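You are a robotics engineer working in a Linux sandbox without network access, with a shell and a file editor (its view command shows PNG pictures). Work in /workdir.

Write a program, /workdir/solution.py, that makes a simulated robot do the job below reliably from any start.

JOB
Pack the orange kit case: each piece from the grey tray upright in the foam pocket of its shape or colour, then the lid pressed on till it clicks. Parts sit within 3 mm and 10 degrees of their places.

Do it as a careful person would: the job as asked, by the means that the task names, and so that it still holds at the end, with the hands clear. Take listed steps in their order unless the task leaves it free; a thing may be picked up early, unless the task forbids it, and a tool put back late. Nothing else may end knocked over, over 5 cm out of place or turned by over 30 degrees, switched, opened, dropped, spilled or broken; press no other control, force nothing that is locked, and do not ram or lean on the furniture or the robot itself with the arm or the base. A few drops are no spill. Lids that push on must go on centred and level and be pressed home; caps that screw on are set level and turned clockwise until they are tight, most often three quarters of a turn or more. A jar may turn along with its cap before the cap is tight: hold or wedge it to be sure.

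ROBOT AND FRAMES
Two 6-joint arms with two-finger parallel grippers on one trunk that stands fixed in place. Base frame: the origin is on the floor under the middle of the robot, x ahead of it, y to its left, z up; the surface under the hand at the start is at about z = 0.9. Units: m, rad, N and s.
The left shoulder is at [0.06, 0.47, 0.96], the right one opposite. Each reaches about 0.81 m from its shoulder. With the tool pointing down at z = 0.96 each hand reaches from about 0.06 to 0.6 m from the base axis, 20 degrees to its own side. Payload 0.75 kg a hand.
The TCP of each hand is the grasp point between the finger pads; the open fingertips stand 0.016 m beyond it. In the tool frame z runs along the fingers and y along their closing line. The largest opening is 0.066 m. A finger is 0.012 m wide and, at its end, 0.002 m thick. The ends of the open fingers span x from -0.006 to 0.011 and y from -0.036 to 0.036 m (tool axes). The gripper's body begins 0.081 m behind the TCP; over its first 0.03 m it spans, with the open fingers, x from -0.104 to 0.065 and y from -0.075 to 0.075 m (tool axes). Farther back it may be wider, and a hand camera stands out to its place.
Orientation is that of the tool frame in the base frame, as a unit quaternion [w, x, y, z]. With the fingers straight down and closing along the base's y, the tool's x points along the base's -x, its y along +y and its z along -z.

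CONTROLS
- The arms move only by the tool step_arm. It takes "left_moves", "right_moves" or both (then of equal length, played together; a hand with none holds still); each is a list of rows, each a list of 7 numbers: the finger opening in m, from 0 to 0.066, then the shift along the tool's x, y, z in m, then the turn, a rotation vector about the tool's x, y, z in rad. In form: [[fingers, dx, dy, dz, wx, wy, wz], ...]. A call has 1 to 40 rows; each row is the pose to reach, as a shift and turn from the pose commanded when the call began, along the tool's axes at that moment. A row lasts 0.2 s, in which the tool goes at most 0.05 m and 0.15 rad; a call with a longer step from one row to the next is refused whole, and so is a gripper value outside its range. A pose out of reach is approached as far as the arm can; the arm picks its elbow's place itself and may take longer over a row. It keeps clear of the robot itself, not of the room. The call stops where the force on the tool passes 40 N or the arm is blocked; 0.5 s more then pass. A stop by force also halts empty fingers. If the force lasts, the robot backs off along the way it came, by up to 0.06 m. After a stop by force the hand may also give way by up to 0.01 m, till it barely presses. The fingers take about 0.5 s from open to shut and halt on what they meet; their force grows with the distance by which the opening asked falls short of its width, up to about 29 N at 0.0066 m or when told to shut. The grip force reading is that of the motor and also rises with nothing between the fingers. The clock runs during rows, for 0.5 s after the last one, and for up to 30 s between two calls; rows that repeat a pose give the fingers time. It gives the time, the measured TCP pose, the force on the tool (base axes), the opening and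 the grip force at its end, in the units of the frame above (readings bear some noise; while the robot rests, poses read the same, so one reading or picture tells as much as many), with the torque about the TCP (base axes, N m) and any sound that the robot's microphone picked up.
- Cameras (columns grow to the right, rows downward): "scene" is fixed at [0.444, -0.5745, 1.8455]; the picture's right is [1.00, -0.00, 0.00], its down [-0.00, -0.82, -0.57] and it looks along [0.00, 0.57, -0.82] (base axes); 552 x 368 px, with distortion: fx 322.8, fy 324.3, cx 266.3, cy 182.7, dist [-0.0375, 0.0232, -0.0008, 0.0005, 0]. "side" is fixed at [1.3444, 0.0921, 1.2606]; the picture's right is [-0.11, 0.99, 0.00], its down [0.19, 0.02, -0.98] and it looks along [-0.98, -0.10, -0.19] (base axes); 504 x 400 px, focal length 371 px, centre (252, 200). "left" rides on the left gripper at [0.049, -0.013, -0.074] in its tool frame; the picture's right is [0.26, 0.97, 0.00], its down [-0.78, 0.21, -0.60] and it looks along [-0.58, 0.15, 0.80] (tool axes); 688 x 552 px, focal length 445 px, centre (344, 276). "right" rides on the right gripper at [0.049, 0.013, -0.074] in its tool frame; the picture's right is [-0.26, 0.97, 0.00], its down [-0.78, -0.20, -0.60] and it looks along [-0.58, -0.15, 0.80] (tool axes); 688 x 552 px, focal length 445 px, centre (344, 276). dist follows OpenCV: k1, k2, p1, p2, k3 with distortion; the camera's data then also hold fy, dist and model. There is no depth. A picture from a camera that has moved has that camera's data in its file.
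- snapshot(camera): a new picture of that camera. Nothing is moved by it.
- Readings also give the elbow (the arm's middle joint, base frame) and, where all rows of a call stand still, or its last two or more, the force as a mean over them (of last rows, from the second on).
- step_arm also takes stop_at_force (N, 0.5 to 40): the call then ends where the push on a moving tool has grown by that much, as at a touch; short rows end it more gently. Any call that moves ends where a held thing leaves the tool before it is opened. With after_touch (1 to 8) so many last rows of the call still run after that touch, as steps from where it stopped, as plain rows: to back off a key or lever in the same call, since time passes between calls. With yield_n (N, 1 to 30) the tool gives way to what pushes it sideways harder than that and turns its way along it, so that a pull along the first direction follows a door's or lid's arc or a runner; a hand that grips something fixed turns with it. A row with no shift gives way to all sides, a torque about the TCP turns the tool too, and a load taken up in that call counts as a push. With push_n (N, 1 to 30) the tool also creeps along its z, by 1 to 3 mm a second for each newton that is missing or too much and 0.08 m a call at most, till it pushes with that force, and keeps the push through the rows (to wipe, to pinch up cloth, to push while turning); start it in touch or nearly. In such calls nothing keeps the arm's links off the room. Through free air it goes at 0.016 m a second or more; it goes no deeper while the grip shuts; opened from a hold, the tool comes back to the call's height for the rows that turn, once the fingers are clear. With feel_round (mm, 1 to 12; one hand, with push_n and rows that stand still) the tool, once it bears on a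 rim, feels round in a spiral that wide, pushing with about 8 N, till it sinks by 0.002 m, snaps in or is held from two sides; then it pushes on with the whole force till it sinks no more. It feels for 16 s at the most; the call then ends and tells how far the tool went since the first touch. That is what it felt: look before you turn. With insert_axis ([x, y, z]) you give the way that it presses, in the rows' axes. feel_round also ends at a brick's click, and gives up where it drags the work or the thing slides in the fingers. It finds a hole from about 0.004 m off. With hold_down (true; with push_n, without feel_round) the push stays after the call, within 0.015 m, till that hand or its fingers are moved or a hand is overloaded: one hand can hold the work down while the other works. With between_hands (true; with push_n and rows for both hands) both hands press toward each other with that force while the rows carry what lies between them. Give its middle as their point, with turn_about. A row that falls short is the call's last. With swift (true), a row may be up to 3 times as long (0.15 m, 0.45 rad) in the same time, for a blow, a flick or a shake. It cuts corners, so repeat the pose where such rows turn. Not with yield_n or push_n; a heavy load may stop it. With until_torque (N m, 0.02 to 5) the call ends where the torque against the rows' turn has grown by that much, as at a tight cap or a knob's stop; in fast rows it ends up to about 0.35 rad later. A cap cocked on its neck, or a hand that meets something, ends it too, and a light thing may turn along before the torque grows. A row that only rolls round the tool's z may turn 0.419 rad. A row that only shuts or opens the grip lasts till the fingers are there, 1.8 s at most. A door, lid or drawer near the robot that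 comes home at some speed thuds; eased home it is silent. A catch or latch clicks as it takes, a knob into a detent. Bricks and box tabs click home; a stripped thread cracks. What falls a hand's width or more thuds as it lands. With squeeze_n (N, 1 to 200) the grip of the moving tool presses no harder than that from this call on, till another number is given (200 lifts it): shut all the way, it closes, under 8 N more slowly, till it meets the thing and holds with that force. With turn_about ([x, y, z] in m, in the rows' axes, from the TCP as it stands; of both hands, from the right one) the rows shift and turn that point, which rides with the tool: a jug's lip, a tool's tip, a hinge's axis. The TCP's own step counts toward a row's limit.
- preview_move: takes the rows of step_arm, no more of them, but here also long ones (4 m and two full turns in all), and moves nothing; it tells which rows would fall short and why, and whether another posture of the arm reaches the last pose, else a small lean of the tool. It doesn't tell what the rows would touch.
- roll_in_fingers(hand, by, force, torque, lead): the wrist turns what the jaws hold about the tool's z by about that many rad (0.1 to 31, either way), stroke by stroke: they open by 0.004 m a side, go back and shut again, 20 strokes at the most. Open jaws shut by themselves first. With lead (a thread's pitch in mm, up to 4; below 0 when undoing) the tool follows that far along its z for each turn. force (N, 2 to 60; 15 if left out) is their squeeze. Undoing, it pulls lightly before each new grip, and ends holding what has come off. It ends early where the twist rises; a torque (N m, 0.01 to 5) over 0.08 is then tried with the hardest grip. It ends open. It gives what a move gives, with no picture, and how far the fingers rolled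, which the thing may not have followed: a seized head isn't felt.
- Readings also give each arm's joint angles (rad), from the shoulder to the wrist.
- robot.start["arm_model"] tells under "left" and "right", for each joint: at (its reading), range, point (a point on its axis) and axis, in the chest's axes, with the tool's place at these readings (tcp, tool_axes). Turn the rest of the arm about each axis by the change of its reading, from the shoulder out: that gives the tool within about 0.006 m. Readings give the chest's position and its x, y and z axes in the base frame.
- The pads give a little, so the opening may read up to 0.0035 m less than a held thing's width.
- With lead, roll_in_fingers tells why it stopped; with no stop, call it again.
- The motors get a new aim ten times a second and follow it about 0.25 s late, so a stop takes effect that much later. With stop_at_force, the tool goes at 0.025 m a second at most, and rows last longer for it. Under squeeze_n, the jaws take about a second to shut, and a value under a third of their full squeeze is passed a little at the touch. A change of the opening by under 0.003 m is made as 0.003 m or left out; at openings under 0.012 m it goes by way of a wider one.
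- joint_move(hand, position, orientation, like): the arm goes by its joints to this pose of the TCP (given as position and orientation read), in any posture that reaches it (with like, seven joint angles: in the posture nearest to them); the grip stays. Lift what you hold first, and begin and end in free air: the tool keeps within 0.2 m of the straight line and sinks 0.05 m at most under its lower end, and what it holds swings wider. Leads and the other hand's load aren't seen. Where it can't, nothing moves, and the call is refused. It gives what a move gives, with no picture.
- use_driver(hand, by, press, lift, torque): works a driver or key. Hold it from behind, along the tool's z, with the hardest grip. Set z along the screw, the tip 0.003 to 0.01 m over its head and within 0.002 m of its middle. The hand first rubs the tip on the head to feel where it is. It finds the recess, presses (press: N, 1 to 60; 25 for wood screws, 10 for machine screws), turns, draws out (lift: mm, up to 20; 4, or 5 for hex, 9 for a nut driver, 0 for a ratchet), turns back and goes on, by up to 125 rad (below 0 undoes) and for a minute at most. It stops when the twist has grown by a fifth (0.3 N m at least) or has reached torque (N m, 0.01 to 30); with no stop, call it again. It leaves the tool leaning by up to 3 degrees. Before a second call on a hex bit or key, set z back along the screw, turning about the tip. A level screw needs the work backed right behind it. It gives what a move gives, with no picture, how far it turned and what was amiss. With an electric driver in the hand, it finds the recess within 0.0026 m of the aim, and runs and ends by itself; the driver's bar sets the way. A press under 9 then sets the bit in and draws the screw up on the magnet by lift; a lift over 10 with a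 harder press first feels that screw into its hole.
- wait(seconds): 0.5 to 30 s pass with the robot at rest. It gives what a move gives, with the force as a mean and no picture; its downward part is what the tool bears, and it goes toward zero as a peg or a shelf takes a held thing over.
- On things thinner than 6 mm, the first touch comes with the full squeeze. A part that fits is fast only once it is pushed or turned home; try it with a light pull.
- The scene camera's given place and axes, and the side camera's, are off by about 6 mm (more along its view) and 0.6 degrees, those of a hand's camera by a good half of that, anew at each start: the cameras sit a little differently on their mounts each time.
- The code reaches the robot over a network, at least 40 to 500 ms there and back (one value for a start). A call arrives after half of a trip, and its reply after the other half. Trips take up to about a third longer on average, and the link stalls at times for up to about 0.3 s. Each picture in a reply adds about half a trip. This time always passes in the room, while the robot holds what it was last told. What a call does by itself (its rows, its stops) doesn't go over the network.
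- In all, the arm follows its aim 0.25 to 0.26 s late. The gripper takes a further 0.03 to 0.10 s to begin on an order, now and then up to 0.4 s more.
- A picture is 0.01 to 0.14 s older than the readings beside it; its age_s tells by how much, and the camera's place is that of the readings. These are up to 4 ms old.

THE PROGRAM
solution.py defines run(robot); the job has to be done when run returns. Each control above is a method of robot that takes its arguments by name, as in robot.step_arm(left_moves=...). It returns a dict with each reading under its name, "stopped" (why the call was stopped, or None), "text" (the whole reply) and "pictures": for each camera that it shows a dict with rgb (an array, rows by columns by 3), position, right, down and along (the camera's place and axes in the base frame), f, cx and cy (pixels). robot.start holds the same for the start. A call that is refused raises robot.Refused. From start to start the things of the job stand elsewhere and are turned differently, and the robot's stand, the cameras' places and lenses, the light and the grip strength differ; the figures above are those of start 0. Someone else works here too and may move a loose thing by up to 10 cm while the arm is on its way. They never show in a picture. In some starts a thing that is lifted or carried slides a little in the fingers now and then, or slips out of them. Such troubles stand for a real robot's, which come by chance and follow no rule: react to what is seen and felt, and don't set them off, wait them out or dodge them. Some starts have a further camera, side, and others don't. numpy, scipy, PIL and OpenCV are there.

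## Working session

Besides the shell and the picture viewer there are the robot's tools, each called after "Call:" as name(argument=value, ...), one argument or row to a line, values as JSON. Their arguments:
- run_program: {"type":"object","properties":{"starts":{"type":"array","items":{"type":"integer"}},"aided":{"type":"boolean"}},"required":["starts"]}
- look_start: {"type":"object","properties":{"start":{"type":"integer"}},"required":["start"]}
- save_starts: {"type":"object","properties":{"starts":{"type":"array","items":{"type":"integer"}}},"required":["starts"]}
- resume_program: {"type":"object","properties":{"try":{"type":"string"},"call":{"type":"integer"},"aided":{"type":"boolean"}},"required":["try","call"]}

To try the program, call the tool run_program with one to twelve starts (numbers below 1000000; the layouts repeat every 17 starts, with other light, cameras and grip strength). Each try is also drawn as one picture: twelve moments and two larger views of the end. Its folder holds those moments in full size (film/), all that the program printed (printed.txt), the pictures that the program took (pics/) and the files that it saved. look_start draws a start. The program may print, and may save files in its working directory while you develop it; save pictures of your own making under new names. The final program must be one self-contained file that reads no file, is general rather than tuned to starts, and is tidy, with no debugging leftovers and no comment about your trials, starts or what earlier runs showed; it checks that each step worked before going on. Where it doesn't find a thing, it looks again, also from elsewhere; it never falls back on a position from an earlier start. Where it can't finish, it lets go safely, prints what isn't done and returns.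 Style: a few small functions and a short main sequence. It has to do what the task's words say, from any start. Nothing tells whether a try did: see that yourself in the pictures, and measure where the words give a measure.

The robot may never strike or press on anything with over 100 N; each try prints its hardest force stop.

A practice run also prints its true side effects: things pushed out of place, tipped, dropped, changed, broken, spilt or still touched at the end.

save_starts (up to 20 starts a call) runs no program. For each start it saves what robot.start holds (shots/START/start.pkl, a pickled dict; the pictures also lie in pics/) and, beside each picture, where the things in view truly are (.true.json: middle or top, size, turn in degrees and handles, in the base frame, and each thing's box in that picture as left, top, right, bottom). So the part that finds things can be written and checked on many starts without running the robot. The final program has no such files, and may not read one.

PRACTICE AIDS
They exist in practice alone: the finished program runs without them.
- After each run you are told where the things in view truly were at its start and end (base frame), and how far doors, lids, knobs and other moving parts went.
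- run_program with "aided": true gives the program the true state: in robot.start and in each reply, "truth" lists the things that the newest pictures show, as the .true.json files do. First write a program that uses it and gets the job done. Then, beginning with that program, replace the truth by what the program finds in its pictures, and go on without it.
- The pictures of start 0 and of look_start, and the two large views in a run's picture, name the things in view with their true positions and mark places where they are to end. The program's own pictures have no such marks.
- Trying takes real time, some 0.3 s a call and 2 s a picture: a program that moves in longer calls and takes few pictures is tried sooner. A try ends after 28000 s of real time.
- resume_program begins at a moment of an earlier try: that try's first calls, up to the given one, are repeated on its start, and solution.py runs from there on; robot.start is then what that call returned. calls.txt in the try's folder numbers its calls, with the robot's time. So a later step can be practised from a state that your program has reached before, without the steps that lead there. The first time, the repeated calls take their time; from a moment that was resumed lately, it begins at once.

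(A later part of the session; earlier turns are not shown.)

```bash
cd /workdir/src; cat arm.py calib.py plan.py
```

```text
from find import *
# ---------------------------------------------------------------- the arms

SHOULDERS = {"left": np.array([0.06, 0.47, 0.96]), "right": np.array([0.06, -0.47, 0.96])}
UPPER_ARM, CRANK, FOREARM, HAND = np.hypot(0.06, 0.3), np.arctan2(0.06, 0.3), 0.3, 0.1997
JOINT_LOW = np.array([-2.2, -1.5, 0.42, -2.2, 0.3, -2.95])
JOINT_HIGH = np.array([2.2, 1.19, 2.8, 2.2, 2.05, 2.95])
STIFFNESS = np.array([240, 240, 240, 55, 55, 55])  # N m per rad
FRICTION = np.array([4, 0, 0, 2, 1.5, 4.5]) * 1e-3  # rad
SAG, DRAG = np.array([[0, 42, 28, 20, 30, 0], [0, 24, 20, 0, 0, 0]]) * 1e-3  # rad per m of lever
OPEN, FINGERTIP = 0.066, np.array([0.003, 0, 0.016])
CLEAR = TABLE + 0.09


def forward(q):
    """The tool's pose from the shoulder at these six joint angles."""
    upper = rz(q[0]) @ ry(q[1])
    fore = upper @ ry(q[2] - np.pi / 2)
    R = fore @ rx(q[3]) @ ry(q[4]) @ rx(q[5]) @ ry(np.pi / 2)
    return pose(R, upper @ [0.06, 0, 0.3] + FOREARM * fore[:, 0] + HAND * R[:, 2])


def inverse(T):
    """The joint angles for one or many poses from the shoulder; the elbow is straight where they are too far."""
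    wrist = T[..., :3, 3] - HAND * T[..., :3, 2]
    swing, out = np.arctan2(wrist[..., 1], wrist[..., 0]), norm(wrist[..., :2], axis=-1)
    bend = np.arccos(np.clip(((wrist ** 2).sum(-1) - UPPER_ARM ** 2 - FOREARM ** 2) / (2 * UPPER_ARM * FOREARM), -1, 1))
    lift = np.arctan2(out, wrist[..., 2]) - np.arctan2(FOREARM * np.sin(bend), UPPER_ARM + FOREARM * np.cos(bend))
    fore = Rotation.from_euler("ZY", np.c_[np.ravel(swing), np.ravel(lift + bend - np.pi / 2)])
    M = fore.inv().as_matrix().reshape(T[..., :3, :3].shape) @ T[..., :3, :3] @ ry(-np.pi / 2)
    return np.stack([swing, lift - CRANK, bend + CRANK, np.arctan2(M[..., 1, 0], -M[..., 2, 0]),
                     np.arccos(np.clip(M[..., 0, 0], -1, 1)), np.arctan2(M[..., 0, 1], M[..., 0, 2])], -1)


def levers(q):
    """How fast the tool sinks with each joint's angle."""
    return np.array([(forward(q) - forward(q + 1e-4 * joint))[2, 3] / 1e-4 for joint in np.eye(6)])


def slack(q):
    return np.minimum(q - JOINT_LOW, JOINT_HIGH - q).min(-1)


def pointing(yaw, tilt, roll=0):
    """The tool's axes with the fingers down, then tilted away toward the yaw (all in degrees)."""
    return rz(yaw * DEG) @ ry(-tilt * DEG) @ np.diag([-1.0, 1, -1]) @ rz(roll * DEG)


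def between(A, B, stride, swing):
    """Poses from A to B on a straight line, no farther apart than a stride and a swing."""
    shift, rotation = (B - A)[:3, 3], turn_of(inv(A) @ B)
    count = int(max(norm(shift) / stride, norm(rotation) / swing)) + 1
    return [pose(A[:3, :3] @ turn(rotation * s), A[:3, 3] + shift * s) for s in np.linspace(0, 1, count + 1)]


def finger_section(opening, side, z):
    """The four corners of a finger (mm) at a place along the tool's z."""
    stations = [-81, -50, -42, -36, -30, 16]
    x0, x1, thick = (np.interp(z, stations, x) for x in
                     ([-19, -15, -13.5, -12.3, -11.1, -1.7], [28, 30, 27, 20, 18.4, 8.3], [36, 30, 30, 21, 18.8, 0.8]))
    y0, y1 = sorted([side * opening / 2 / MM, side * (opening / 2 / MM + thick)])
    return np.array([[x1, y1, z], [x0, y1, z], [x0, y0, z], [x1, y0, z]])


def gripper_points(opening):
    """Points on the gripper's outside, in the tool's frame; the fingertips come first."""
    sections = [finger_section(opening, side, z) for z in (16, 8, 0, -8, -16, -24, -33, -42, -54, -68) for side in (1, -1)]
    fingers = sections + [(corners[:2] + corners[:1:-1]) / 2 for corners in sections[8:]]
    rail = [(x, y, z) for x in (-25, 30) for y in range(-75, 76, 25) for z in (-81, -111)]
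    ends = [(x, y, z) for x, z in ((50, -66), (65, -78), (65, -105), (-55, -81), (-80, -83), (-104, -98), (-104, -130))
            for y in (-26, -9, 9, 26)]
    wrist = [(x, y, z) for x in (-35, 35) for y in (-35, 35) for z in (-150, -200)]
    return np.vstack(fingers + [rail, ends, wrist]) * MM


def finger_shape(opening):
    shape = Shape([Solid("black", finger_section(opening, s, -30), finger_section(opening, s, 16)) for s in (1, -1)], 1)
    shape.edges = shape.edges[shape.edges[:, 2] > -29 * MM]
    return shape


class Arm:
    """One arm. It takes and gives true poses, and makes up for its joints' errors, sag and friction."""

    def __init__(self, robot, side):
        self.robot, self.side, self.shoulder = robot, side, SHOULDERS[side]
        self.errors = np.zeros(15)  # joint offsets, the shoulder's shift, the camera's twist on its mount
        self.trim = np.zeros(6)
        self.opening, self.thing, self.held = OPEN, None, None  # what the hand holds, and its pose in the tool's frame
        self.view, self.clicked = None, False
        self.note(robot.start, lost=True)
        self.mount = inv(shifted(forward(self.q), self.shoulder)) @ View(robot.start["pictures"][side]).T
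        self.mount_readings = [np.zeros(6)]
        self.home = shifted(pose(rz(0.5 * np.sign(self.shoulder[1]))) @ pose(pointing(0, 0), [0.22, 0, 0.17]), self.shoulder)

    def note(self, reply, lost=False):
        w, x, y, z = reply[self.side + "_orientation"]
        self.q = inverse(pose(Rotation.from_quat([x, y, z, w]).as_matrix(), reply[self.side + "_position"] - self.shoulder))
        self.width, self.force = reply[self.side + "_gripper_width"], np.array(reply[self.side + "_ft_force"])
        self.reply = reply
        if self.thing:
            self.thing.T = self.tool @ self.held
        self.clicked |= bool(re.search("heard:.*(snap|click)", reply["text"]))
        if lost or reply.get("stopped"):
            self.aim, self.lost = self.aim_for(self.q), True

    def aim_for(self, q, way=0, force=0):
        """The pose to command so that the joints, turning that way, end at q and the tool bears down with a force."""
        lever = levers(q)
        return forward(q + self.trim + lever * (force / STIFFNESS - SAG) + way * (FRICTION + DRAG * abs(lever)))

    def tool_at(self, q):
        return shifted(forward(q + self.errors[:6]), self.shoulder + self.errors[6:9])

    def joints_for(self, T):
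        return inverse(shifted(T, -self.shoulder - self.errors[6:9])) - self.errors[:6]

    @property
    def tool(self):
        return self.tool_at(self.q)

    @property
    def camera(self):
        """The camera's true pose in the tool's frame."""
        return twisted(self.mount, self.errors[9:], FINGERTIP)

    def snapshot(self):
        self.view = view = View(self.robot.snapshot(camera=self.side)["pictures"][self.side])
        read = shifted(view.T, -self.shoulder)
        self.mount_readings.append(twist_between(self.mount, inv(forward(self.q)) @ read, FINGERTIP))
        mount = twisted(self.mount, np.median(self.mount_readings, axis=0), FINGERTIP)
        self.q = view.q = inverse(read @ inv(mount))
        view.T = self.camera
        for side in (1, -1):
            for ends in ((16, -36), (-38, -68)):
                view.cover(np.vstack([finger_section(self.width, side, z) for z in ends]) * MM, 9)
        view.T = self.tool @ self.camera
        return view

    def play(self, aims, **options):
        """Command these poses one after the other; False if the robot stopped short."""
        aims = [T for A, B in zip([self.aim] + aims, aims) for T in between(A, B, 0.045, 0.14)[1:]]
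        while aims:
            steps = [inv(self.aim) @ T for T in aims[:40]]
            count = next((k for k, D in enumerate(steps) if norm(turn_of(D)) > 2.8), len(steps))
            rows = [[float(x) for x in (self.opening, *D[:3, 3], *turn_of(D))] for D in steps[:count]]
            self.aim, aims = aims[count - 1], aims[count:]
            self.note(self.robot.step_arm(**{self.side + "_moves": rows}, **options))
            if self.reply["stopped"]:
                return False
        return True

    def drive(self, legs, free=True, **options):
        """Follow legs of joint angles, leading each moving joint by its friction; learn from the miss in free air."""
        aims = []
        for leg in legs:
            for k, q in enumerate(leg):
                change = leg[min(k + 3, len(leg) - 1)] - leg[max(k - 3, 0)]
                aims.append(self.aim_for(q, np.sign(change) * (abs(change) > 0.0012)))
            aims.append(aims[-1])
        if (done := self.play(aims, **options)) and free:
            self.trim = np.clip(self.trim + 0.5 * (legs[-1][-1] - self.q), -0.03, 0.03)
        return done

    def leg(self, A, B, stride=0.03):
        return self.joints_for(np.array(between(A, B, stride, 0.1)))

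    def move(self, T, stride=0.02, **options):
        """Go to a pose on a straight line."""
        return self.drive([self.leg(self.tool, T, stride)], **options)

    def miss(self, T, point=FINGERTIP):
        """How far the arm is from a pose, at one or more points of the tool; a degree counts as half a millimetre."""
        return max(norm(apply(self.tool, point) - apply(T, point), axis=-1).max(), norm(turn_of(inv(T) @ self.tool)) / DEG * 0.5 * MM)

    def settle(self, T, within, point=FINGERTIP, tries=5):
        for _ in range(tries):
            if self.miss(T, point) < within or not self.move(T):
                break
        return self.miss(T, point) < 2 * within

    def lowest(self, T):
        load = [apply(self.held, self.thing.kind.shape.corners)] if self.thing else []
        return (np.vstack([gripper_points(self.opening)] + load) @ T[..., 2, :3].T).min(0) + T[..., 2, 3]

    def raised(self, T):
        """The pose lifted clear of all things, and drawn in as far as that needs."""
        T = shifted(T, UP * max(CLEAR - self.lowest(T), 0))
        while self.joints_for(T)[2] < JOINT_LOW[2]:
            T = shifted(T, 0.004 * unit((self.shoulder - T[:3, 3]) * [1, 1, 0]))
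        return T

    def find_aim(self):
        """Make the commanded pose a known one again, after a stop or a call that chose its own way."""
        x, y, z, w = Rotation.from_matrix(self.aim[:3, :3]).as_quat().tolist()
        like = np.insert(inverse(self.aim) * ([-1, 1, 1, -1, 1, -1] if self.side == "left" else 1), 2, 0)
        with suppress(self.robot.Refused):
            self.note(self.robot.joint_move(hand=self.side, position=(self.aim[:3, 3] + self.shoulder).tolist(),
                                            orientation=[w, x, y, z], like=like.tolist()))
            self.lost = False

    def travel(self, T):
        """Go to a pose by way of free air: up, over and down."""
        if self.lost:
            self.move(self.raised(shifted(self.tool, 0.01 * UP)), free=False)
            self.find_aim()
        start, end = self.raised(self.tool), self.raised(T)
        a, b = self.joints_for(start), self.joints_for(end)
        count = int(max(norm(turn_of(inv(start) @ end)) / 0.12, abs(b - a)[:3].max() / 0.06, norm(b - a) / 0.16)) + 2
        over = self.joints_for(np.array([self.raised(self.tool_at(q)) for q in np.linspace(a, b, count)]))
        up, down = self.leg(self.tool, start, 0.025), self.leg(end, T, 0.025)
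        return self.drive([leg for leg in (up, over, down) if leg is over or norm(leg[-1] - leg[0]) > 0.004])

    def grip(self, opening):
        self.opening, self.thing = min(opening, OPEN), None
        self.play([self.aim])

    def hold(self, thing, held):
        self.thing, self.held, thing.T = thing, held, self.tool @ held

    def viewpoints(self, target, distance, floor=CLEAR):
        """Tool poses in reach, with their joint angles, at which the camera has the target between the fingers."""
        bearing = np.arctan2(*(target - self.shoulder)[1::-1]) / DEG
        place = apply(self.camera, distance * unit(np.array([0, -0.26, 1])))
        poses = np.array([pose(R, target - R @ place) for R in (
            pointing(bearing + yaw, tilt, roll) for yaw in (-60, -30, 0, 30, 60) for tilt in (-25, -10, 5, 20, 35, 50)
            for roll in (-150, -100, -60, -25, 0, 25, 60, 100, 150))])
        q, steepness = self.joints_for(poses), unit(poses[:, :3, :3] @ (self.camera[:3, 3] - place))[:, 2]
        good = (slack(q) > 0.04) & (self.lowest(poses) > floor) & (steepness > 0.55)
        return poses[good], q[good]
from arm import *
# ---------------------------------------------------------------- calibration

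ERROR_SPREAD = np.array([0.03] * 6 + [0.005] * 3 + [0.006] * 3 + [0.003] * 3)


def finger_shift(arm, views):
    """How far the camera sits off its mount, from where it sees the open fingers."""
    blend = np.mean([view.picture["rgb"] for view in views], axis=0)
    view = View({**views[0].picture, "rgb": blend}).placed(arm.mount)
    matches = [fit([view], finger_shape(OPEN), pose(p=[0, 0, z]), [1e-4] * 3 + [0.004] * 3, reach=44)
               for z in (-0.008, -0.004, 0, 0.004, 0.008)]
    return -max(matches, key=lambda m: m.quality).T[:3, 3]


def solve_errors(arm, sights, case, case_spread, shift=None):
    """Set the arm's errors, and give the case's pose, so that all sights of the case agree; also their scatter."""
    middle, spread = np.zeros(15), ERROR_SPREAD.copy()
    if shift is not None:
        middle[12:], spread[12:] = shift, 0.6 * MM

    def misses(x):
        arm.errors = middle + x[:15] * spread
        at = twisted(case, np.array([0, 0, 4 * x[15], x[16], x[17], 0]) * case_spread, case[:3, 3])
        return at, np.ravel([weight @ twist_between(at, arm.tool_at(q) @ arm.camera @ seen, at[:3, 3])
                             for q, seen, weight in sights])

    at, left = misses(least_squares(lambda x: np.r_[misses(x)[1], x], np.zeros(18)).x)
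    return at, np.sqrt(np.mean(left ** 2))


def sight_case(view, case, sure):
    """The case in a view from an arm whose errors are not yet known."""
    loose = [0.04] * 3 + [0.01] * 3
    match = fit([view], CASE.shape, case, loose, reach=20 if sure else 60, pivot=view.T[:3, 3])
    if match.quality < 0.55:
        match = max([match] + spot(view, CASE), key=lambda m: m.quality)
    return fit([view], CASE.shape, match.T, loose, reach=12)


def calibrate(arm, case, case_spread):
    """Look at the case in very different postures and work out the arm's errors. Gives the case's pose, or None."""
    poses, joints = (np.concatenate(x) for x in zip(*(
        arm.viewpoints(apply(case, CASE.shape.centre), distance, CLEAR + 0.04) for distance in (0.24, 0.32))))
    chosen = [norm(joints - np.median(joints, axis=0), axis=1).argmin()]
    while len(chosen) < 6:
        chosen.append(norm((joints[:, None] - joints[chosen]) * [3, 2, 2, 1, 2, 0.7], axis=2).min(1).argmax())
    sights, views, at = [], [], case
    while chosen:
        chosen.sort(key=lambda k: -norm(joints[k] - arm.q))
        arm.travel(poses[chosen.pop()])
        views.append(view := arm.snapshot())
        match = sight_case(view, at, len(sights) > 2)
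        if match.quality > 0.55 and match.count > 120:
            scatter = inv(match.information) + np.diag([0.0007] * 3 + [0.0002] * 3) ** 2
            sights.append((view.q, inv(view.T) @ match.T, np.linalg.cholesky(inv(scatter)).T))
            at, _ = solve_errors(arm, sights, case, case_spread)
    if len(sights) < 4:
        return None
    at, scatter = solve_errors(arm, sights, case, case_spread, finger_shift(arm, views))
    print("DBG calibrate", arm.side, len(sights), round(scatter, 2), arm.errors[:6] / DEG, arm.errors[6:9] / MM, arm.errors[9:12] / DEG, arm.errors[12:] / MM, finger_shift(arm, views) / MM, at[:2, 3] / MM)
    return at if scatter < 2.5 else None
from calib import *
# ---------------------------------------------------------------- planning

Grasp = namedtuple("Grasp", "T width cost")
Hop = namedtuple("Hop", "arm pick place width last cost")
PLAY = 0.007


def grasps(kind):
    """The ways to hold a kind of thing: the tool's pose in its frame, the width between the pads, a cost."""
    found = []
    for yaw, width, place in kind.grips:
        for slant in range(-135, 136, 5) if kind is not LID else range(-20, 70, 5):
            for depth in (0.004, 0.011):
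                R = pointing(yaw, slant)
                cost = 0.2 * (slant < 0) + 1.0 * (depth > 0.005) + abs(place[0]) / 15
                found.append(Grasp(pose(R, np.array(place) * MM - R @ [FINGERTIP[0], 0, depth]), width * MM, cost))
    return found


def clearance(points, obstacles):
    """The distance from each point to the nearest obstacle, up to 2 cm."""
    gap = np.full(points.shape[:-1], 0.02)
    for shape, T in obstacles:
        near = norm(points - apply(T, shape.centre), axis=-1) < shape.radius + 0.02
        gap[near] = np.minimum(gap[near], shape.distance(apply(inv(T), points[near])))
    return gap


def room_for(tools, opening, kind, T, obstacles, area):
    """The room to spare round the gripper at each tool pose; toward the area's borders, unknown things may stand."""
    local = gripper_points(opening)
    points = np.einsum("nij,kj->nki", tools[:, :3, :3], local) + tools[:, None, :3, 3]
    tips = local[:, 2] > 0
    floor = np.where(tips, apply(T, kind.shape.corners)[:, 2].min(), TABLE + 0.01)
    known = np.minimum(area[0] + [-0.2, 0.05], T[:2, 3] - 0.05), np.maximum(area[1] - [0.1, 0.07], T[:2, 3] + 0.05)
    gap = np.minimum(points[..., 2] - np.where(within(known, points), floor, TABLE + 0.07), clearance(points, obstacles))
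    gap = np.minimum(gap, clearance(points, [(kind.shape, T)]) + np.where(local[:, 2] > -0.025, 0.005, 0.002))
    return (gap - np.where(tips, 0.002, 0.006)).min(1)


def reach_costs(arm, kind, T, lift, obstacles, area, leeway):
    """For each grasp of a thing at pose T: what it costs this arm at best, and the tool's pose then."""
    choices = grasps(kind)
    turns = np.array([pose(rz(2 * np.pi * k / kind.folds)) for k in range(kind.folds)])
    tools = (T @ turns)[:, None] @ np.array([g.T for g in choices])
    q = arm.joints_for(tools)
    spare = np.minimum(slack(q), slack(arm.joints_for(shifted(tools, lift * UP))))
    cost = 0.06 / (abs(spare) + 0.04) + 0.15 * q[..., 3] ** 2 + 0.05 * q[..., 5] ** 2 + (tools[..., 2, 1] / 0.2) ** 2
    tilt = np.arccos(np.clip(-tools[..., 2, 2], -1, 1)) / (45 * DEG)
    cost += 0.5 * tilt ** 2 + 0.6 * tilt ** 4
    cost[(spare < 0) | (tools[..., 2, 2] > -0.3) | (abs(tools[..., 2, 1]) > 0.3)] = np.inf
    for width in {g.width for g in choices}:
        test = np.isfinite(cost) & [g.width == width for g in choices]
        room = room_for(tools[test], min(width + 2 * PLAY, OPEN), kind, T, obstacles, area) + leeway
        cost[test] += np.where(room > 0, 0.008 / (abs(room) + 0.002), np.inf)
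    best = cost.argmin(0), np.arange(len(choices))
    return cost[best] + [g.cost / 2 for g in choices], tools[best]


def plan(arms, kind, start, goals, stops, obstacles, area, leeway=0):
    """The first hop of the cheapest way from start to a goal, setting the thing down at stops where that helps."""
    states, choices = [start] + goals + stops, grasps(kind)
    lifts = [0.04] + [0.055 if kind is not LID else 0.04] * len(goals) + [0.03] * len(stops)
    costs, tools = zip(*(reach_costs(arm, kind, T, lift, obstacles, area, leeway)
                         for T, lift in zip(states, lifts) for arm in arms))
    costs = np.reshape(costs, (len(states), -1))
    hops = (costs[:, None] + costs).min(2) + 3
    np.fill_diagonal(hops, np.inf)
    to_go = np.array([np.inf] + [0] * len(goals) + [np.inf] * len(stops))
    for _ in range(2):
        to_go = np.minimum(to_go, (hops + to_go).min(1))
    to = (hops[0] + to_go).argmin()
    if np.isinf(total := hops[0, to] + to_go[to]):
        return None
    arm, grasp = divmod((costs[0] + costs[to]).argmin(), len(choices))
    pick, place = tools[arm][grasp], tools[to * len(arms) + arm][grasp]
    return Hop(arms[arm], pick, place @ inv(pick) @ start, choices[grasp].width, to <= len(goals), total)
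```

```bash
cd /workdir/src; cat bench.py handle.py
```

```text
from plan import *
# ---------------------------------------------------------------- keeping track of things

GOOD = 0.42
LOOSE = [0.05, 0.05, 0.1, 0.006, 0.006, 0.003]


class Thing:
    """A thing of the kit: its seat in the case, its pose (None while not found), the last view that showed it."""

    def __init__(self, kind, x=0, y=0, z=0):
        self.kind, self.seat = kind, pose(p=np.array([x, y, z]) * MM)
        self.T, self.view, self.near = None, None, np.array([0.45, 0.3, TABLE])
        self.packed, self.setbacks = False, 0

    @property
    def centre(self):
        return apply(self.T, self.kind.shape.centre)

    @property
    def may_be_reversed(self):
        return self.kind is BATTERY and lean_of(self.T) > 45 * DEG


def tidy_pose(kind, T):
    """A round thing's pose, spun about its axis so that its y is level."""
    if kind.folds < 24:
        return T
    across = unit(np.cross(UP, T[:3, 2])) if lean_of(T) > 1e-3 else np.array([0, 1.0, 0])
    across = unit(across - T[:3, 2] * (across @ T[:3, 2]))
    return pose(np.c_[np.cross(across, T[:3, 2]), across, T[:3, 2]], T[:3, 3])


class Bench:
    """The robot's arms and what they know of the things on the table."""

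    def __init__(self, robot):
        self.robot, self.arms, self.active = robot, [Arm(robot, side) for side in SHOULDERS], None
        self.case, self.lid = Thing(CASE), Thing(LID, z=LID_SEAT)
        self.case.near, self.lid.near = np.array([0.5, -0.05, TABLE]), np.array([0.48, -0.33, TABLE])
        self.pieces = [Thing(*pocket, POCKET_FLOOR) for pocket in POCKETS]
        self.area, self.bare = REACH, None

    def others(self, *things):
        return [(t.kind.shape, t.T) for t in [self.case, self.lid] + self.pieces if t not in things and t.T is not None]

    def place_case(self, T):
        """Note where the case stands; what is packed goes with it."""
        was, self.case.T = self.case.T, levelled(T, TABLE)
        for piece in self.pieces:
            if piece.packed:
                piece.T = self.case.T @ inv(was) @ piece.T

    def see_case(self, views, load=None):
        """The case's pose as the hands' views show it; None if it is not near where it was."""
        spread, others = [0.005, 0.005, 0.03, 0.01, 0.01, 0.002], self.others(self.case, load)
        for reach in (12, 60)[:3 - len(views)]:
            match = fit(views, CASE.shape, self.case.T, spread, others, reach)
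            last = fit(views[-1:], CASE.shape, match.T, [1e-4] * 6, others)
            print("DBG case", round(match.quality, 2), match.count, round(last.quality, 2), last.count, twist_between(self.case.T, match.T, self.case.T[:3, 3]) / ([DEG] * 3 + [MM] * 3))
            if match.quality > 0.42 and match.count > 70 and (last.quality > 0.3 or last.count < 50):
                self.place_case(match.T)
                return match.T
        return None

    def find_case(self):
        """Search for the case after it has been moved; it is taken to be where it was if it can't be found."""
        was, packed = self.case.T, [(piece, piece.T) for piece in self.pieces if piece.packed]
        for thing in [self.case] + [piece for piece, _ in packed]:
            thing.T = thing.view = None
        self.case.near = was[:3, 3]
        found = self.locate(self.case)
        now, self.case.T = self.case.T, was
        for piece, T in packed:
            piece.T = T
        self.place_case(now if found else was)
        return found

    def use(self, arm):
        """Send the other arm home before this one moves."""
        if self.active not in (None, arm):
            self.active.travel(self.active.home)
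        self.active = arm

    def look(self, target, distance, arms=None, about=None, unlike=None, toward=None):
        """A picture of a target from the best viewpoint, unlike an earlier view if one is given; None if none is in reach."""
        best = np.inf, None, None
        for arm in arms or self.arms:
            poses, q = arm.viewpoints(target, distance)
            eyes = (poses @ arm.camera)[:, :3, 3]
            rays = unit(eyes - target)
            cost = 0.15 * norm(q - arm.q, axis=1) + 2 * abs(rays[:, 2] - 0.88) + 0.4 * (arm is not self.active)
            if toward is not None:
                cost += 0.6 * norm(q - toward, axis=1)
            if about and about.may_be_reversed:
                cost -= 5 * abs(rays @ about.T[:3, 2])
            for shape, T in self.others(about) if about in self.pieces else ():
                cost += 0.3 * shape.hides(apply(inv(T), target - 0.01 * UP), apply(inv(T), eyes), 0.004) * (shape.radius < 0.1)
            if arm.thing:
                marks = apply(self.case.T if self.case.T is not None else pose(p=target), CASE.shape.edges[::8, :3])
                cost += [4 - 4 * arm.view.placed(T @ arm.camera).sees(marks, ()).mean() for T in poses]
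            if unlike is not None:
                cost += step(rays @ unit(unlike.T[:3, 3] - target), np.cos(0.6), 1)
            if len(cost) and cost.min() < best[0]:
                best = cost.min(), arm, poses[cost.argmin()]
        if (arm := best[1]) is None:
            return self.look(target, distance + 0.05, arms, about, unlike, toward) if distance < 0.4 else None
        self.use(arm)
        if not arm.thing:
            arm.opening = OPEN
        arm.travel(best[2])
        return arm.snapshot()

    def spot(self, thing, view):
        """The best match of a thing in a view that is not some other thing already known; None if there is none."""
        others, kind = self.others(thing), thing.kind
        for upright in (True, False) if kind.rests else (True,):
            for match in spot(view, kind, others, upright, self.area):
                if match.quality > GOOD and match.count > 70 and self.is_likely(thing, view, match):
                    return match
        return None

    def is_likely(self, thing, view, match, strict=True):
        """Whether a match is in the work area and clear of the other things; the colourless radio is checked further."""
        centre, others = apply(match.T, thing.kind.shape.centre), self.others(thing)
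        free = within(self.area, centre) and clearance(centre[None], others)[0] > 0.002
        return free and (thing.kind is not RADIO or is_radio(view, match, others, strict))

    def discover(self, thing, view):
        if match := self.spot(thing, view):
            thing.T, thing.view = match.T, view
            print("DBG found", thing.kind.name, thing.centre / MM, round(lean_of(thing.T) / DEG), round(match.quality, 2), match.count)

    def search(self, near, things):
        """Look over the table, outward from a place, until these things are found."""
        xs, ys = (np.arange(low + 0.08, high - 0.07, 0.04) for low, high in self.area.T)
        places = np.array([(x, y, TABLE + 0.02) for x in xs for y in ys])
        looks, view = np.zeros(len(places)), None
        for _ in range(30):
            missing = [thing for thing in things if thing.T is None]
            if not missing:
                return True
            target = places[(norm(places - near, axis=1) + 0.2 * looks).argmin()]
            looks += norm(places - target, axis=1) < 0.05
            if (view := self.look(target, 0.32, unlike=view)) is None:
                continue
            looks += np.all([view.is_free(view.pixels(places + [0.025 * x, 0.025 * y, 0.02 * x * y]))
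                             for x in (-1, 1) for y in (-1, 1)], axis=0) & (norm(places - target, axis=1) < 0.2)
            for thing in missing:
                self.discover(thing, view)
        return False

    def refine(self, thing, view, match):
        """Take over a match in a new view. True if the thing's last view agrees, which makes its pose exact."""
        shape, others, last = thing.kind.shape, self.others(thing), thing.view
        gap = apply(match.T, shape.centre) - thing.centre
        thing.T, thing.view = match.T, view
        for share in (0, 1)[:1 + (norm(gap) < 0.009)] if last else ():
            views = [last.placed(shifted(last.T, share * gap)), view]
            if (both := fit(views, shape, match.T, LOOSE, others, 8)).quality > max(0.8 * match.quality, 0.38):
                if lean_of(both.T) < 3 * DEG:
                    both = fit(views, shape, levelled(both.T), [1e-4, 1e-4] + LOOSE[2:], others)
                thing.T = tidy_pose(thing.kind, both.T)
                return True
        return False

    def review(self, view, but):
        """Check the other loose pieces in a view: forget those that are not there any more, note those that turn up."""
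        for piece in (p for p in self.pieces if not p.packed and p not in [but] + [arm.thing for arm in self.arms]):
            if piece.T is not None:
                match = fit([view], piece.kind.shape, piece.T, LOOSE, self.others(piece), 16)
                if match.count > 120 and match.quality > GOOD:
                    self.refine(piece, view, match)
                elif match.count > 120 and match.quality < 0.25:
                    print("DBG gone", piece.kind.name, round(match.quality, 2), match.count)
                    piece.near, piece.T, piece.view = piece.centre, None, None
            if piece.T is None:
                self.discover(piece, view)

    def locate(self, thing):
        """Look at a thing until two views agree on its pose; search for it if it is not where it was."""
        righted = False
        for _ in range(7):
            if thing.T is None and not self.search(thing.near, [thing]):
                return False
            thing.near = thing.centre
            view = self.look(thing.near, 0.14 + thing.kind.shape.radius, about=thing, unlike=thing.view)
            match = view and fit([view], thing.kind.shape, thing.T, LOOSE, self.others(thing), 20)
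            if view and match.quality < GOOD + 0.05 and (other := self.spot(thing, view)):
                match, righted = other, False
            if not match or match.quality < 0.3 or not self.is_likely(thing, view, match, strict=False):
                print("DBG not there", thing.kind.name)
                thing.T = thing.view = None
                continue
            exact = self.refine(thing, view, match)
            print("DBG locate", thing.kind.name, round(match.quality, 2), match.count, exact, thing.centre / MM, (lean_of(thing.T) / DEG).round(1))
            self.review(view, thing)
            if thing.may_be_reversed and (T := lettered_end_up(view, thing.T)) is not None:
                thing.T, righted = T, True
            if exact and (righted or not thing.may_be_reversed):
                return True
        return False
from bench import *
# ---------------------------------------------------------------- picking up and setting down

PINCH = np.array([0.003, 0, 0.005])
IN_HAND = [0.01, 0.08, 0.02, 0.004, 0.001, 0.004]  # how a thing may slide between the fingers


def see_load(arm, thing, view):
    """Note how the thing sits between the fingers in a view, and mask it there. False if it is gone."""
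    if arm.width < 0.008:
        print("DBG lost", thing.kind.name)
        arm.grip(OPEN)
        thing.near, thing.T, thing.view = levelled(arm.tool, TABLE)[:3, 3], None, None
        return False
    kept, slid = (fit([view.placed(arm.camera)], thing.kind.shape, arm.held, spread, reach=reach, pivot=PINCH)
                  for spread, reach in (([0.005, 0.005, 0.005, 0.001, 0.001, 0.001], 0), (IN_HAND, 24)))
    match = slid if slid.quality > 1.03 * kept.quality else kept
    print("DBG held", thing.kind.name, round(kept.quality, 2), round(slid.quality, 2), match.count, twist_between(arm.held, match.T, PINCH) / ([DEG] * 3 + [MM] * 3))
    arm.hold(thing, match.T)
    view.cover(apply(thing.T, thing.kind.shape.corners), 4)
    return True


def pick(bench, thing, hop):
    """Take a thing and lift it. False if it is not where it was, or the fingers did not get it."""
    arm, grasp, shape = hop.arm, inv(thing.T) @ hop.pick, thing.kind.shape
    bench.use(arm)
    arm.opening = min(hop.width + 2 * PLAY, OPEN)
    arm.travel(shifted(hop.pick, 0.04 * UP))
    match = fit([arm.snapshot()], shape, thing.T, [0.005, 0.005, 0.02, 0.004, 0.004, 0.002], bench.others(thing), 24)
    print("DBG approach", round(match.quality, 2), match.count, twist_between(thing.T, match.T, thing.centre) / ([DEG] * 3 + [MM] * 3))
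    if match.quality < 0.3:
        thing.T = thing.view = None
        return False
    target = match.T @ grasp
    arm.settle(shifted(target, 0.032 * UP), 2.5 * MM)
    arm.move(target, 0.01, free=False)
    print("DBG pick miss", (apply(arm.tool, FINGERTIP) - apply(target, FINGERTIP)) / MM)
    if arm.miss(target) < 7 * MM and arm.force[2] < 10 and arm.settle(target, 2.3 * MM, tries=4):
        held = inv(arm.tool) @ match.T
        arm.grip(0)
        print("DBG grip", arm.width, hop.width, arm.reply[arm.side + "_grip_force"], (apply(arm.tool, FINGERTIP) - apply(target, FINGERTIP)) / MM)
        if -0.005 < arm.width - hop.width < 0.004:
            arm.hold(thing, shifted(held, (inv(grasp) - held)[:3, 3] * [0, 1, 0]))
            arm.move(arm.raised(arm.tool), 0.015)
            return see_load(arm, thing, arm.snapshot())
    release(arm, thing, max(hop.width, arm.width * (arm.opening == 0)))
    return False


def release(arm, thing, width):
    """Open the fingers a little and lift them off."""
    arm.grip(width + 2 * PLAY)
    arm.move(arm.raised(shifted(arm.tool, 0.02 * UP)), 0.012, free=False)
    thing.view = None


def set_down(arm, thing, place):
    """Put the held thing down on the table. False if it was lost on the way."""
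    arm.travel(shifted(place, 0.015 * UP) @ inv(arm.held))
    if not see_load(arm, thing, arm.snapshot()):
        return False
    arm.settle(shifted(place, 0.008 * UP) @ inv(arm.held), 2 * MM, arm.held[:3, 3])
    arm.move(shifted(place, -0.002 * UP) @ inv(arm.held), 0.004, free=False)
    print("DBG set down", (thing.T - place)[:3, 3] / MM)
    release(arm, thing, arm.width)
    return True


def feel_round(arm):
    """Press down lightly and feel round for the way in."""
    rows, down = [[0.0] * 7] * 5, (arm.aim[:3, :3].T @ -UP).tolist()
    arm.note(arm.robot.step_arm(**{arm.side + "_moves": rows}, push_n=10, feel_round=4, insert_axis=down), lost=True)


def bring_over(bench, thing, arm, place):
    """Look at the case with the piece in hand and bring the piece over its place there. Gives the case as seen."""
    def hover():
        return bench.case.T @ levelled(place, (FOAM_TOP + 9) * MM) @ inv(arm.held)

    view = bench.look(apply(bench.case.T, place[:3, 3] * [0.8, 0.5, 2]), 0.21, [arm], toward=arm.joints_for(hover()))
    if not (view and see_load(arm, thing, view)):
        return None
    if bench.see_case([view], thing) is None:
        bench.find_case()
    elif slack(arm.joints_for(hover())) > -0.02:
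        arm.travel(hover())
        if see_load(arm, thing, close := arm.snapshot()):
            return bench.see_case([view, close], thing)
    return None


def insert(bench, thing, arm, place):
    """Lower the held piece into its pocket (place: in the case's frame) and let go. False if it did not go in."""
    def tool_at(height):
        return case @ levelled(place, height * MM) @ inv(arm.held)

    def is_in(depth):
        print("DBG foot", (inv(case) @ arm.tool @ arm.held)[:3, 3] / MM - [*place[:2, 3] / MM, FOAM_TOP], turn_of(arm.tool @ inv(tool_at(0))) / DEG, arm.force)
        return (inv(case) @ arm.tool @ arm.held)[2, 3] < (FOAM_TOP - depth) * MM

    for attempt in range(5):
        if arm.thing and (case := bring_over(bench, thing, arm, place)) is not None:
            arm.settle(tool_at(FOAM_TOP + 5), 1.2 * MM, arm.held[:3, 3])
            is_in(0)  # DBG
            arm.move(tool_at(FOAM_TOP - 9), 0.004, free=False)
            if not is_in(1.5) and attempt > 0:
                feel_round(arm)
            if is_in(1.5):
                arm.move(tool_at(POCKET_FLOOR + 3), 0.005, free=False)
            if is_in(6):
                release(arm, thing, arm.width)
                thing.T, thing.packed = bench.case.T @ levelled(place, POCKET_FLOOR * MM), True
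                return True
    return False
```

```bash
cd /workdir/src; cat lid.py task.py; cat ../dev/build.py ../dev/lg.sh ../dev/pp.py
```

```text
from handle import *
# ---------------------------------------------------------------- the lid

RIM = np.array([[1, 1, 0], [1, -1, 0], [-1, 1, 0], [-1, -1, 0]]) * [0.115, 0.072, 0]


def stand_by(bench, watcher):
    """Bring the free hand to where its camera sees two sides of the case from its own side."""
    target = apply(bench.case.T, 0.035 * UP)
    poses, q = watcher.viewpoints(target, 0.34)
    rays = unit((poses @ watcher.camera)[:, :3, 3] - target)
    wanted = unit(np.array([-1, np.sign(watcher.shoulder[1]), 1.1]))
    watcher.opening = OPEN
    watcher.travel(poses[(rays @ wanted - 0.03 * norm(q - watcher.q, axis=1)).argmax()])


def watch(bench, arm, watcher):
    """Note where the free hand sees the held lid and the case. False if either is not there."""
    view = watcher.snapshot()
    match = fit([view], LID.shape, arm.tool @ arm.held, [0.04] * 3 + [0.006] * 3, reach=24)
    print("DBG watch", round(match.quality, 2), match.count, twist_between(arm.tool @ arm.held, match.T, match.T[:3, 3]) / ([DEG] * 3 + [MM] * 3))
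    if match.quality < 0.17 or arm.width < 0.008:
        return False
    arm.hold(bench.lid, inv(arm.tool) @ match.T)
    return bench.see_case([view]) is not None


def is_seated(bench):
    print("DBG rim", (inv(bench.case.T) @ bench.lid.T)[:3, 3] / MM, apply(inv(bench.case.T) @ bench.lid.T, RIM)[:, 2] / MM)
    return apply(inv(bench.case.T) @ bench.lid.T, RIM)[:, 2].max() < (LID_SEAT + 4) * MM


def hook_on(bench, arm, watcher, place, corner):
    """Dip one corner of the lid beside the foam, draw it in and lay the lid level. False if sight is lost."""
    def tool_at(out, height, tilt=1):
        outward = np.sign(corner)
        R = turn(np.cross(UP, outward * [2, 3, 0]) * tilt * DEG)
        lid = pose(R, corner - R @ corner + out * MM * outward)
        return bench.case.T @ levelled(place, height * MM) @ lid @ inv(arm.held)

    for stage in ((0, 70, 0), (3, 35), (3, 33)):
        arm.settle(tool_at(*stage), 2.5 * MM, apply(arm.held, RIM), tries=3)
        if not watch(bench, arm, watcher):
            return False
        is_seated(bench)  # DBG
    path = [arm.tool, tool_at(3, 21), tool_at(-6, 21), tool_at(-6, 13, 0), tool_at(0, 10, 0)]
    arm.drive([arm.leg(A, B, 0.003) for A, B in zip(path, path[1:])], free=False)
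    return watch(bench, arm, watcher)


def press_home(arm):
    """Bear down on the lid, harder and harder, until it clicks."""
    rest = arm.q
    for force in range(10, 45, 5):
        if arm.clicked or not arm.play([arm.aim_for(rest, force=force)] * 3):
            break
        print("DBG press", force, arm.force, twist_between(arm.tool_at(rest), arm.tool, arm.tool[:3, 3]) / ([DEG] * 3 + [MM] * 3), arm.clicked)
    arm.play([arm.aim_for(rest)] * 3)
    return arm.clicked


def fit_lid(bench, lid, arm, place):
    """Put the held lid on the case (place: in the case's frame), press it home and let go. False if it is not on."""
    watcher, arm.clicked = next(other for other in bench.arms if other is not arm), False
    stand_by(bench, watcher)
    if bench.see_case([watcher.snapshot()]) is not None:
        arm.travel(bench.case.T @ levelled(place, 70 * MM) @ inv(arm.held))
        for corner in RIM[[0, 1, 0, 2]]:
            if not hook_on(bench, arm, watcher, place, corner) or (is_seated(bench) and press_home(arm)):
                break
    if arm.clicked:
        release(arm, lid, arm.width)
        lid.packed = True
    watcher.travel(watcher.home)
    return lid.packed
from lid import *
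# ---------------------------------------------------------------- packing

WORK_AREA = np.array([[-0.3, -0.52], [0.18, 0.63]])  # round the case


def prepare(bench):
    """Park the arms, find the case, calibrate both arms on it and map the bare table."""
    for arm in bench.arms:
        arm.travel(arm.home)
    for _ in range(3):
        scene = View(bench.robot.snapshot(camera="scene")["pictures"]["scene"])
        seen = bench.spot(bench.case, scene)
        bench.case.T = seen and seen.T
        case = levelled(bench.case.T, TABLE) if bench.search(bench.case.near, [bench.case]) else None
        for arm, spread in zip(bench.arms[::-1], (0.01, 0.0002)):
            if case is not None:
                bench.use(arm)
                case = calibrate(arm, case, spread)
        if case is not None:
            bench.case.T, bench.case.view, bench.area = case, None, case[:2, 3] + WORK_AREA
            bench.bare = bare_table(scene.placed(case @ inv(seen.T) @ scene.T) if seen else scene, case)
            return True
    return False


def draw_case_in(bench):
    """If the empty case stands far off, hook the shut fingers into a pocket and draw it up to 4 cm nearer."""
    arm, goal = bench.arms[1], max(bench.case.T[0, 3] - 0.04, 0.52)
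    for _ in range(3):
        if (pull := np.array([goal - bench.case.T[0, 3], 0, 0]))[0] > -0.012:
            return
        pocket = apply(bench.case.T, np.array([4, -30, FOAM_TOP - 6]) * MM)
        R = pointing(np.arctan2(*(pocket - arm.shoulder)[1::-1]) / DEG, 35)
        hook = pose(R, pocket - R @ PINCH)
        bench.use(arm)
        arm.opening = 0
        arm.travel(shifted(hook, 0.025 * UP))
        arm.settle(shifted(hook, 0.02 * UP), 1.5 * MM)
        arm.move(hook, 0.005, free=False)
        print("DBG hook", (arm.tool - hook)[:3, 3] / MM, arm.force)
        arm.move(shifted(hook, pull - [0.008, 0, 0]), 0.005, free=False)
        print("DBG hook", (arm.tool - hook)[:3, 3] / MM, arm.force)
        arm.move(shifted(arm.tool, [0.003, 0, 0.03]), 0.01, free=False)
        bench.place_case(shifted(bench.case.T, pull))
        if bench.see_case([bench.look(bench.case.centre, 0.27)]) is None:
            bench.find_case()


def stops(bench, thing):
    """Poses in which a thing could rest: the lid turned where it is, a piece on the bare table before the case."""
    (points, radius), kind, others = bench.bare, thing.kind, bench.others(thing)
    if kind is LID:
        turned = [thing.T @ pose(rz(angle * DEG)) for angle in (-30, -15, 15, 30)]
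        return [T for T in turned if clearance(apply(T, kind.shape.edges[:, :3]), others).min() > 0.015]
    if not len(points):
        return []
    radius = np.minimum(radius, np.min([s.distance(apply(inv(T), points + 0.01 * UP)) for s, T in others], axis=0))
    found, ways = [], [kind.resting(STANDING, yaw * DEG, 0) for yaw in range(0, 360 // kind.folds, 15)]
    if lean_of(thing.T) > 45 * DEG:
        ways += [kind.resting(kind.rests[0], yaw * DEG, 0) for yaw in range(0, 360, 45)]
    for y in bench.case.T[1, 3] + np.array([-0.09, -0.02, 0.05, 0.12]):
        middle = points[(radius - 0.4 * abs(points[:, 1] - y)).argmax()]
        for T in ways:
            T = shifted(T, middle - apply(T, kind.shape.centre) * [1, 1, 0])
            nearest = norm(apply(T, kind.shape.corners[::3])[:, None, :2] - points[:, :2], axis=2).argmin(1)
            if radius[nearest].min() > 0.012:
                found.append(T)
    return found


def next_hop(bench, thing):
    """The way to carry a piece next: into its pocket, or to a stop where it can be taken hold of anew."""
    route = bench.arms, thing.kind, thing.T, [bench.case.T @ shifted(thing.seat, 0.006 * UP)]
    room = bench.others(thing), bench.area, min(thing.setbacks, 3) * 2.5 * MM
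    hop = plan(*route, [], *room)
    return hop if hop and hop.cost < 9 else plan(*route, stops(bench, thing), *room)


def check_seats(bench, pieces):
    """Look from two sides whether these pieces stand on their pockets' floors; those that don't count as loose."""
    sights, view = [], None
    for _ in range(4):
        middle, distance = np.mean([p.centre for p in pieces], axis=0), 0.2 if len(pieces) == 1 else 0.27
        view = bench.look(middle, distance, about=pieces[0], unlike=view)
        if (seen := view and bench.see_case([view])) is None:
            sights = []
            bench.find_case()
        elif len(sights := sights + [(view, seen)]) == 2:
            break
    views = [view.placed(bench.case.T @ inv(seen) @ view.T) for view, seen in sights]
    for piece in pieces:
        match = fit(views, piece.kind.shape, piece.T, [0.04, 0.04, 0.03, 0.001, 0.001, 0.005], bench.others(piece), 12)
        print("DBG seated", piece.kind.name, round(match.quality, 2), match.count, twist_between(piece.T, match.T, piece.T[:3, 3]) / ([DEG] * 3 + [MM] * 3))
        off = abs(match.T - piece.T)[:3, 3].max()
        if match.quality > 0.28 and off < (3 + min(piece.setbacks, 2)) * MM and lean_of(match.T) < 6 * DEG:
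            continue
        if len(pieces) > 1:
            check_seats(bench, [piece])
        else:
            piece.near, piece.T, piece.packed, piece.setbacks = piece.centre, None, False, piece.setbacks + 1


def claim_seat(bench, thing):
    """Count a piece as packed if it stands in a pocket of its kind already."""
    for other in bench.pieces:
        seat = bench.case.T @ other.seat
        if other.kind is thing.kind and not other.packed and abs(thing.T - seat)[:3, 3].max() < 4 * MM and lean_of(thing.T) < 6 * DEG:
            thing.seat, other.seat = other.seat, thing.seat
            thing.T, thing.packed = pose(levelled(thing.T)[:3, :3], seat[:3, 3]), True
    return thing.packed


def carry(bench, thing):
    """Take a thing into its place or one stop nearer to it. False if that failed; what would not go in is put back."""
    if not bench.locate(thing):
        return False
    if claim_seat(bench, thing) or not (hop := next_hop(bench, thing)):
        return thing.packed
    arm, origin, place = hop.arm, thing.T, inv(bench.case.T) @ hop.place
    G = inv(thing.T) @ hop.pick; print("DBG hop", thing.kind.name, arm.side, "slant", round(np.arctan2(-G[2, 0], -G[2, 2]) / DEG), hop.width, round(hop.cost, 1), hop.last, hop.place[:2, 3] / MM)
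    if not pick(bench, thing, hop):
        return False
    if hop.last and (fit_lid if thing is bench.lid else insert)(bench, thing, arm, place):
        return True
    return arm.thing and set_down(arm, thing, origin if hop.last else hop.place) and not hop.last


def pack(bench):
    """Put each piece into its pocket; one that gives trouble waits till the others have had their turn."""
    for _ in range(36):
        if all(piece.packed for piece in bench.pieces):
            check_seats(bench, bench.pieces)
        loose = sorted((p for p in bench.pieces if not p.packed and p.setbacks < 7), key=lambda p: p.setbacks)
        if not loose:
            break
        if missing := [piece for piece in loose if piece.T is None]:
            bench.search(missing[0].near, missing)
        if not carry(bench, piece := loose[0]):
            piece.setbacks += 1
        elif piece.packed:
            check_seats(bench, [piece])
    return all(piece.packed for piece in bench.pieces)


def close(bench):
    for _ in range(7):
        if not bench.lid.packed and not carry(bench, bench.lid):
            bench.lid.setbacks += 1
            if bench.lid.T is not None:
                bench.find_case()
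    return bench.lid.packed


def withdraw(bench):
    """Lower what a hand still holds till it touches, let go, and park both arms."""
    for arm in sorted(bench.arms, key=lambda arm: bool(arm.thing)):
        if arm.thing:
            arm.move(shifted(arm.tool, (TABLE - arm.lowest(arm.tool)) * UP), 0.005, free=False, stop_at_force=8)
            arm.grip(OPEN)
        arm.travel(arm.home)


def run(robot):
    bench = Bench(robot)
    try:
        if prepare(bench):
            bench.search(bench.lid.near, [bench.lid])
            draw_case_in(bench)
            if pack(bench):
                close(bench)
    except Exception as error:
        print("Stopped by an error:", repr(error))
        import traceback, sys; print("DBG", traceback.format_exc())
    withdraw(bench)
    undone = [thing.kind.name for thing in bench.pieces + [bench.lid] if not thing.packed]
    print("Not in place: " + ", ".join(undone) if undone else "The case is packed and its lid has clicked shut.")
"""build.py [dbg]: join the modules into /workdir/solution.py"""
import re,sys
dbg=len(sys.argv)>1
out=[]
for m in 'geo shape things see find arm calib plan bench handle lid task'.split():
    s=open(f'/workdir/src/{m}.py').read()
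    s=re.sub(r'^from \w+ import \*\n','\n\n',s)
    if not dbg:
        s=''.join(l for l in s.splitlines(True) if 'DBG' not in l)
    out.append(s)
head=open('/workdir/src/head.txt').read()
s=head+''.join(out)
if dbg:
    s=s.replace('def run(robot):','def main(robot):')+'''

import time, pickle, sys
np.set_printoptions(precision=1, suppress=True, linewidth=170)
_print = print
class Rec:
    def __init__(s, robot, budget): s.r = robot; s.start = robot.start; s.Refused = robot.Refused; s.n = 0; s.t = 0; s.end = time.time() + budget
    def __getattr__(s, name):
        f = getattr(s.r, name)
        def g(**kw):
            if time.time() > s.end: s.end += 1e5; raise TimeoutError("budget")
            try: r = f(**kw)
            except s.Refused as e: print("DBG REFUSED", name, e); raise
            s.n += 1; s.t = r.get("time_s", s.t)
            if name != "snapshot":
                if r.get("stopped"): print("DBG STOP", name, r["stopped"])
                for l in r["text"].split("\\n"):
                    if l.startswith("heard"): print("DBG", l)
            return r
        return g
def run(robot):
    global print
    robot = Rec(robot, %s); log = open("log.txt", "w"); t0 = time.time()
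    def print(*a):
        _print(robot.n, *a, file=log, flush=True)
        if not a[0].startswith("DBG"): _print(*a)
    main(robot); _print("calls", robot.n, "real", round(time.time() - t0))
''' % sys.argv[1]
open('/workdir/solution.py','w').write(s)
#!/bin/bash
# lg.sh run [from] [to] [pattern to drop]
sed 's/ DBG//; s/000000000000[0-9]*//; s/  */ /g; s/\[ /[/g' /workdir/runs/$1/log.txt | awk -v a=${2:-0} -v b=${3:-99999} '$1>=a && $1<=b' | grep -v -E "^[0-9]+ (${4:-case|foot|held|approach|pick miss|grip|watch}) " | grep -v -E "^[0-9]+ radio " | cut -c1-170
from harness import *
from task import *
import re
class R: pass
def picfile(run,call):
    snaps=[int(l.split()[0]) for l in open(f'/workdir/runs/{run}/calls.txt') if 'snapshot' in l]
    fs=sorted([f for f in glob.glob(f'/workdir/runs/{run}/pics/*.png') if '/000_' not in f],key=lambda f:int(f.split('/')[-1].split('_')[0]))
    return fs[max(k for k,c in enumerate(snaps) if c<=call)]
def bench_of(run):
    s=int(run.split('start')[1]); r=R(); r.start=pickle.load(open(f'/workdir/shots/{s%17}/start.pkl','rb')); b=Bench(r)
    for l in open(f'/workdir/runs/{run}/log.txt'):
        if 'calibrate' in l:
            v=[np.array(x.split(),float) for x in re.findall(r'\[(.*?)\]',l)]; a=b.arms['right' in l]
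            a.errors=np.r_[v[0]*DEG,v[1]*MM,v[2]*DEG,v[3]*MM]; b.case.T=pose(rz(-90*DEG),[*v[5]*MM,.9])
    return b
def view_at(b,run,call,width=.066):
    f=picfile(run,call); d=json.load(open(f[:-4]+'.json')); d['rgb']=cv2.imread(f)[...,::-1].copy(); a=b.arms['right' in f]
    class Q:
        def snapshot(s,camera): return dict(pictures={camera:d})
    a.robot=Q(); a.width=width; a.q=inverse(shifted(View(d).T,-a.shoulder)@inv(a.mount)); a.mount_readings=[np.zeros(6)]; return a.snapshot()
def crop(v,items,centre,scale=3,size=200):
    im=cv2.copyMakeBorder(draw(v,items,scale),size,size,size,size,cv2.BORDER_CONSTANT); c=np.clip((v.pixels(centre)*scale).astype(int),0,[688*scale,552*scale]); return im[c[1]:c[1]+2*size,c[0]:c[0]+2*size]
if __name__=='__main__':
    run=sys.argv[1]; calls=[int(c) for c in sys.argv[2:]]
    mont([cv2.imread(picfile(run,c)) for c in calls],'/workdir/v/a.png',min(len(calls),3 if len(calls)<7 else 4),.8 if len(calls)<7 else .6)
```

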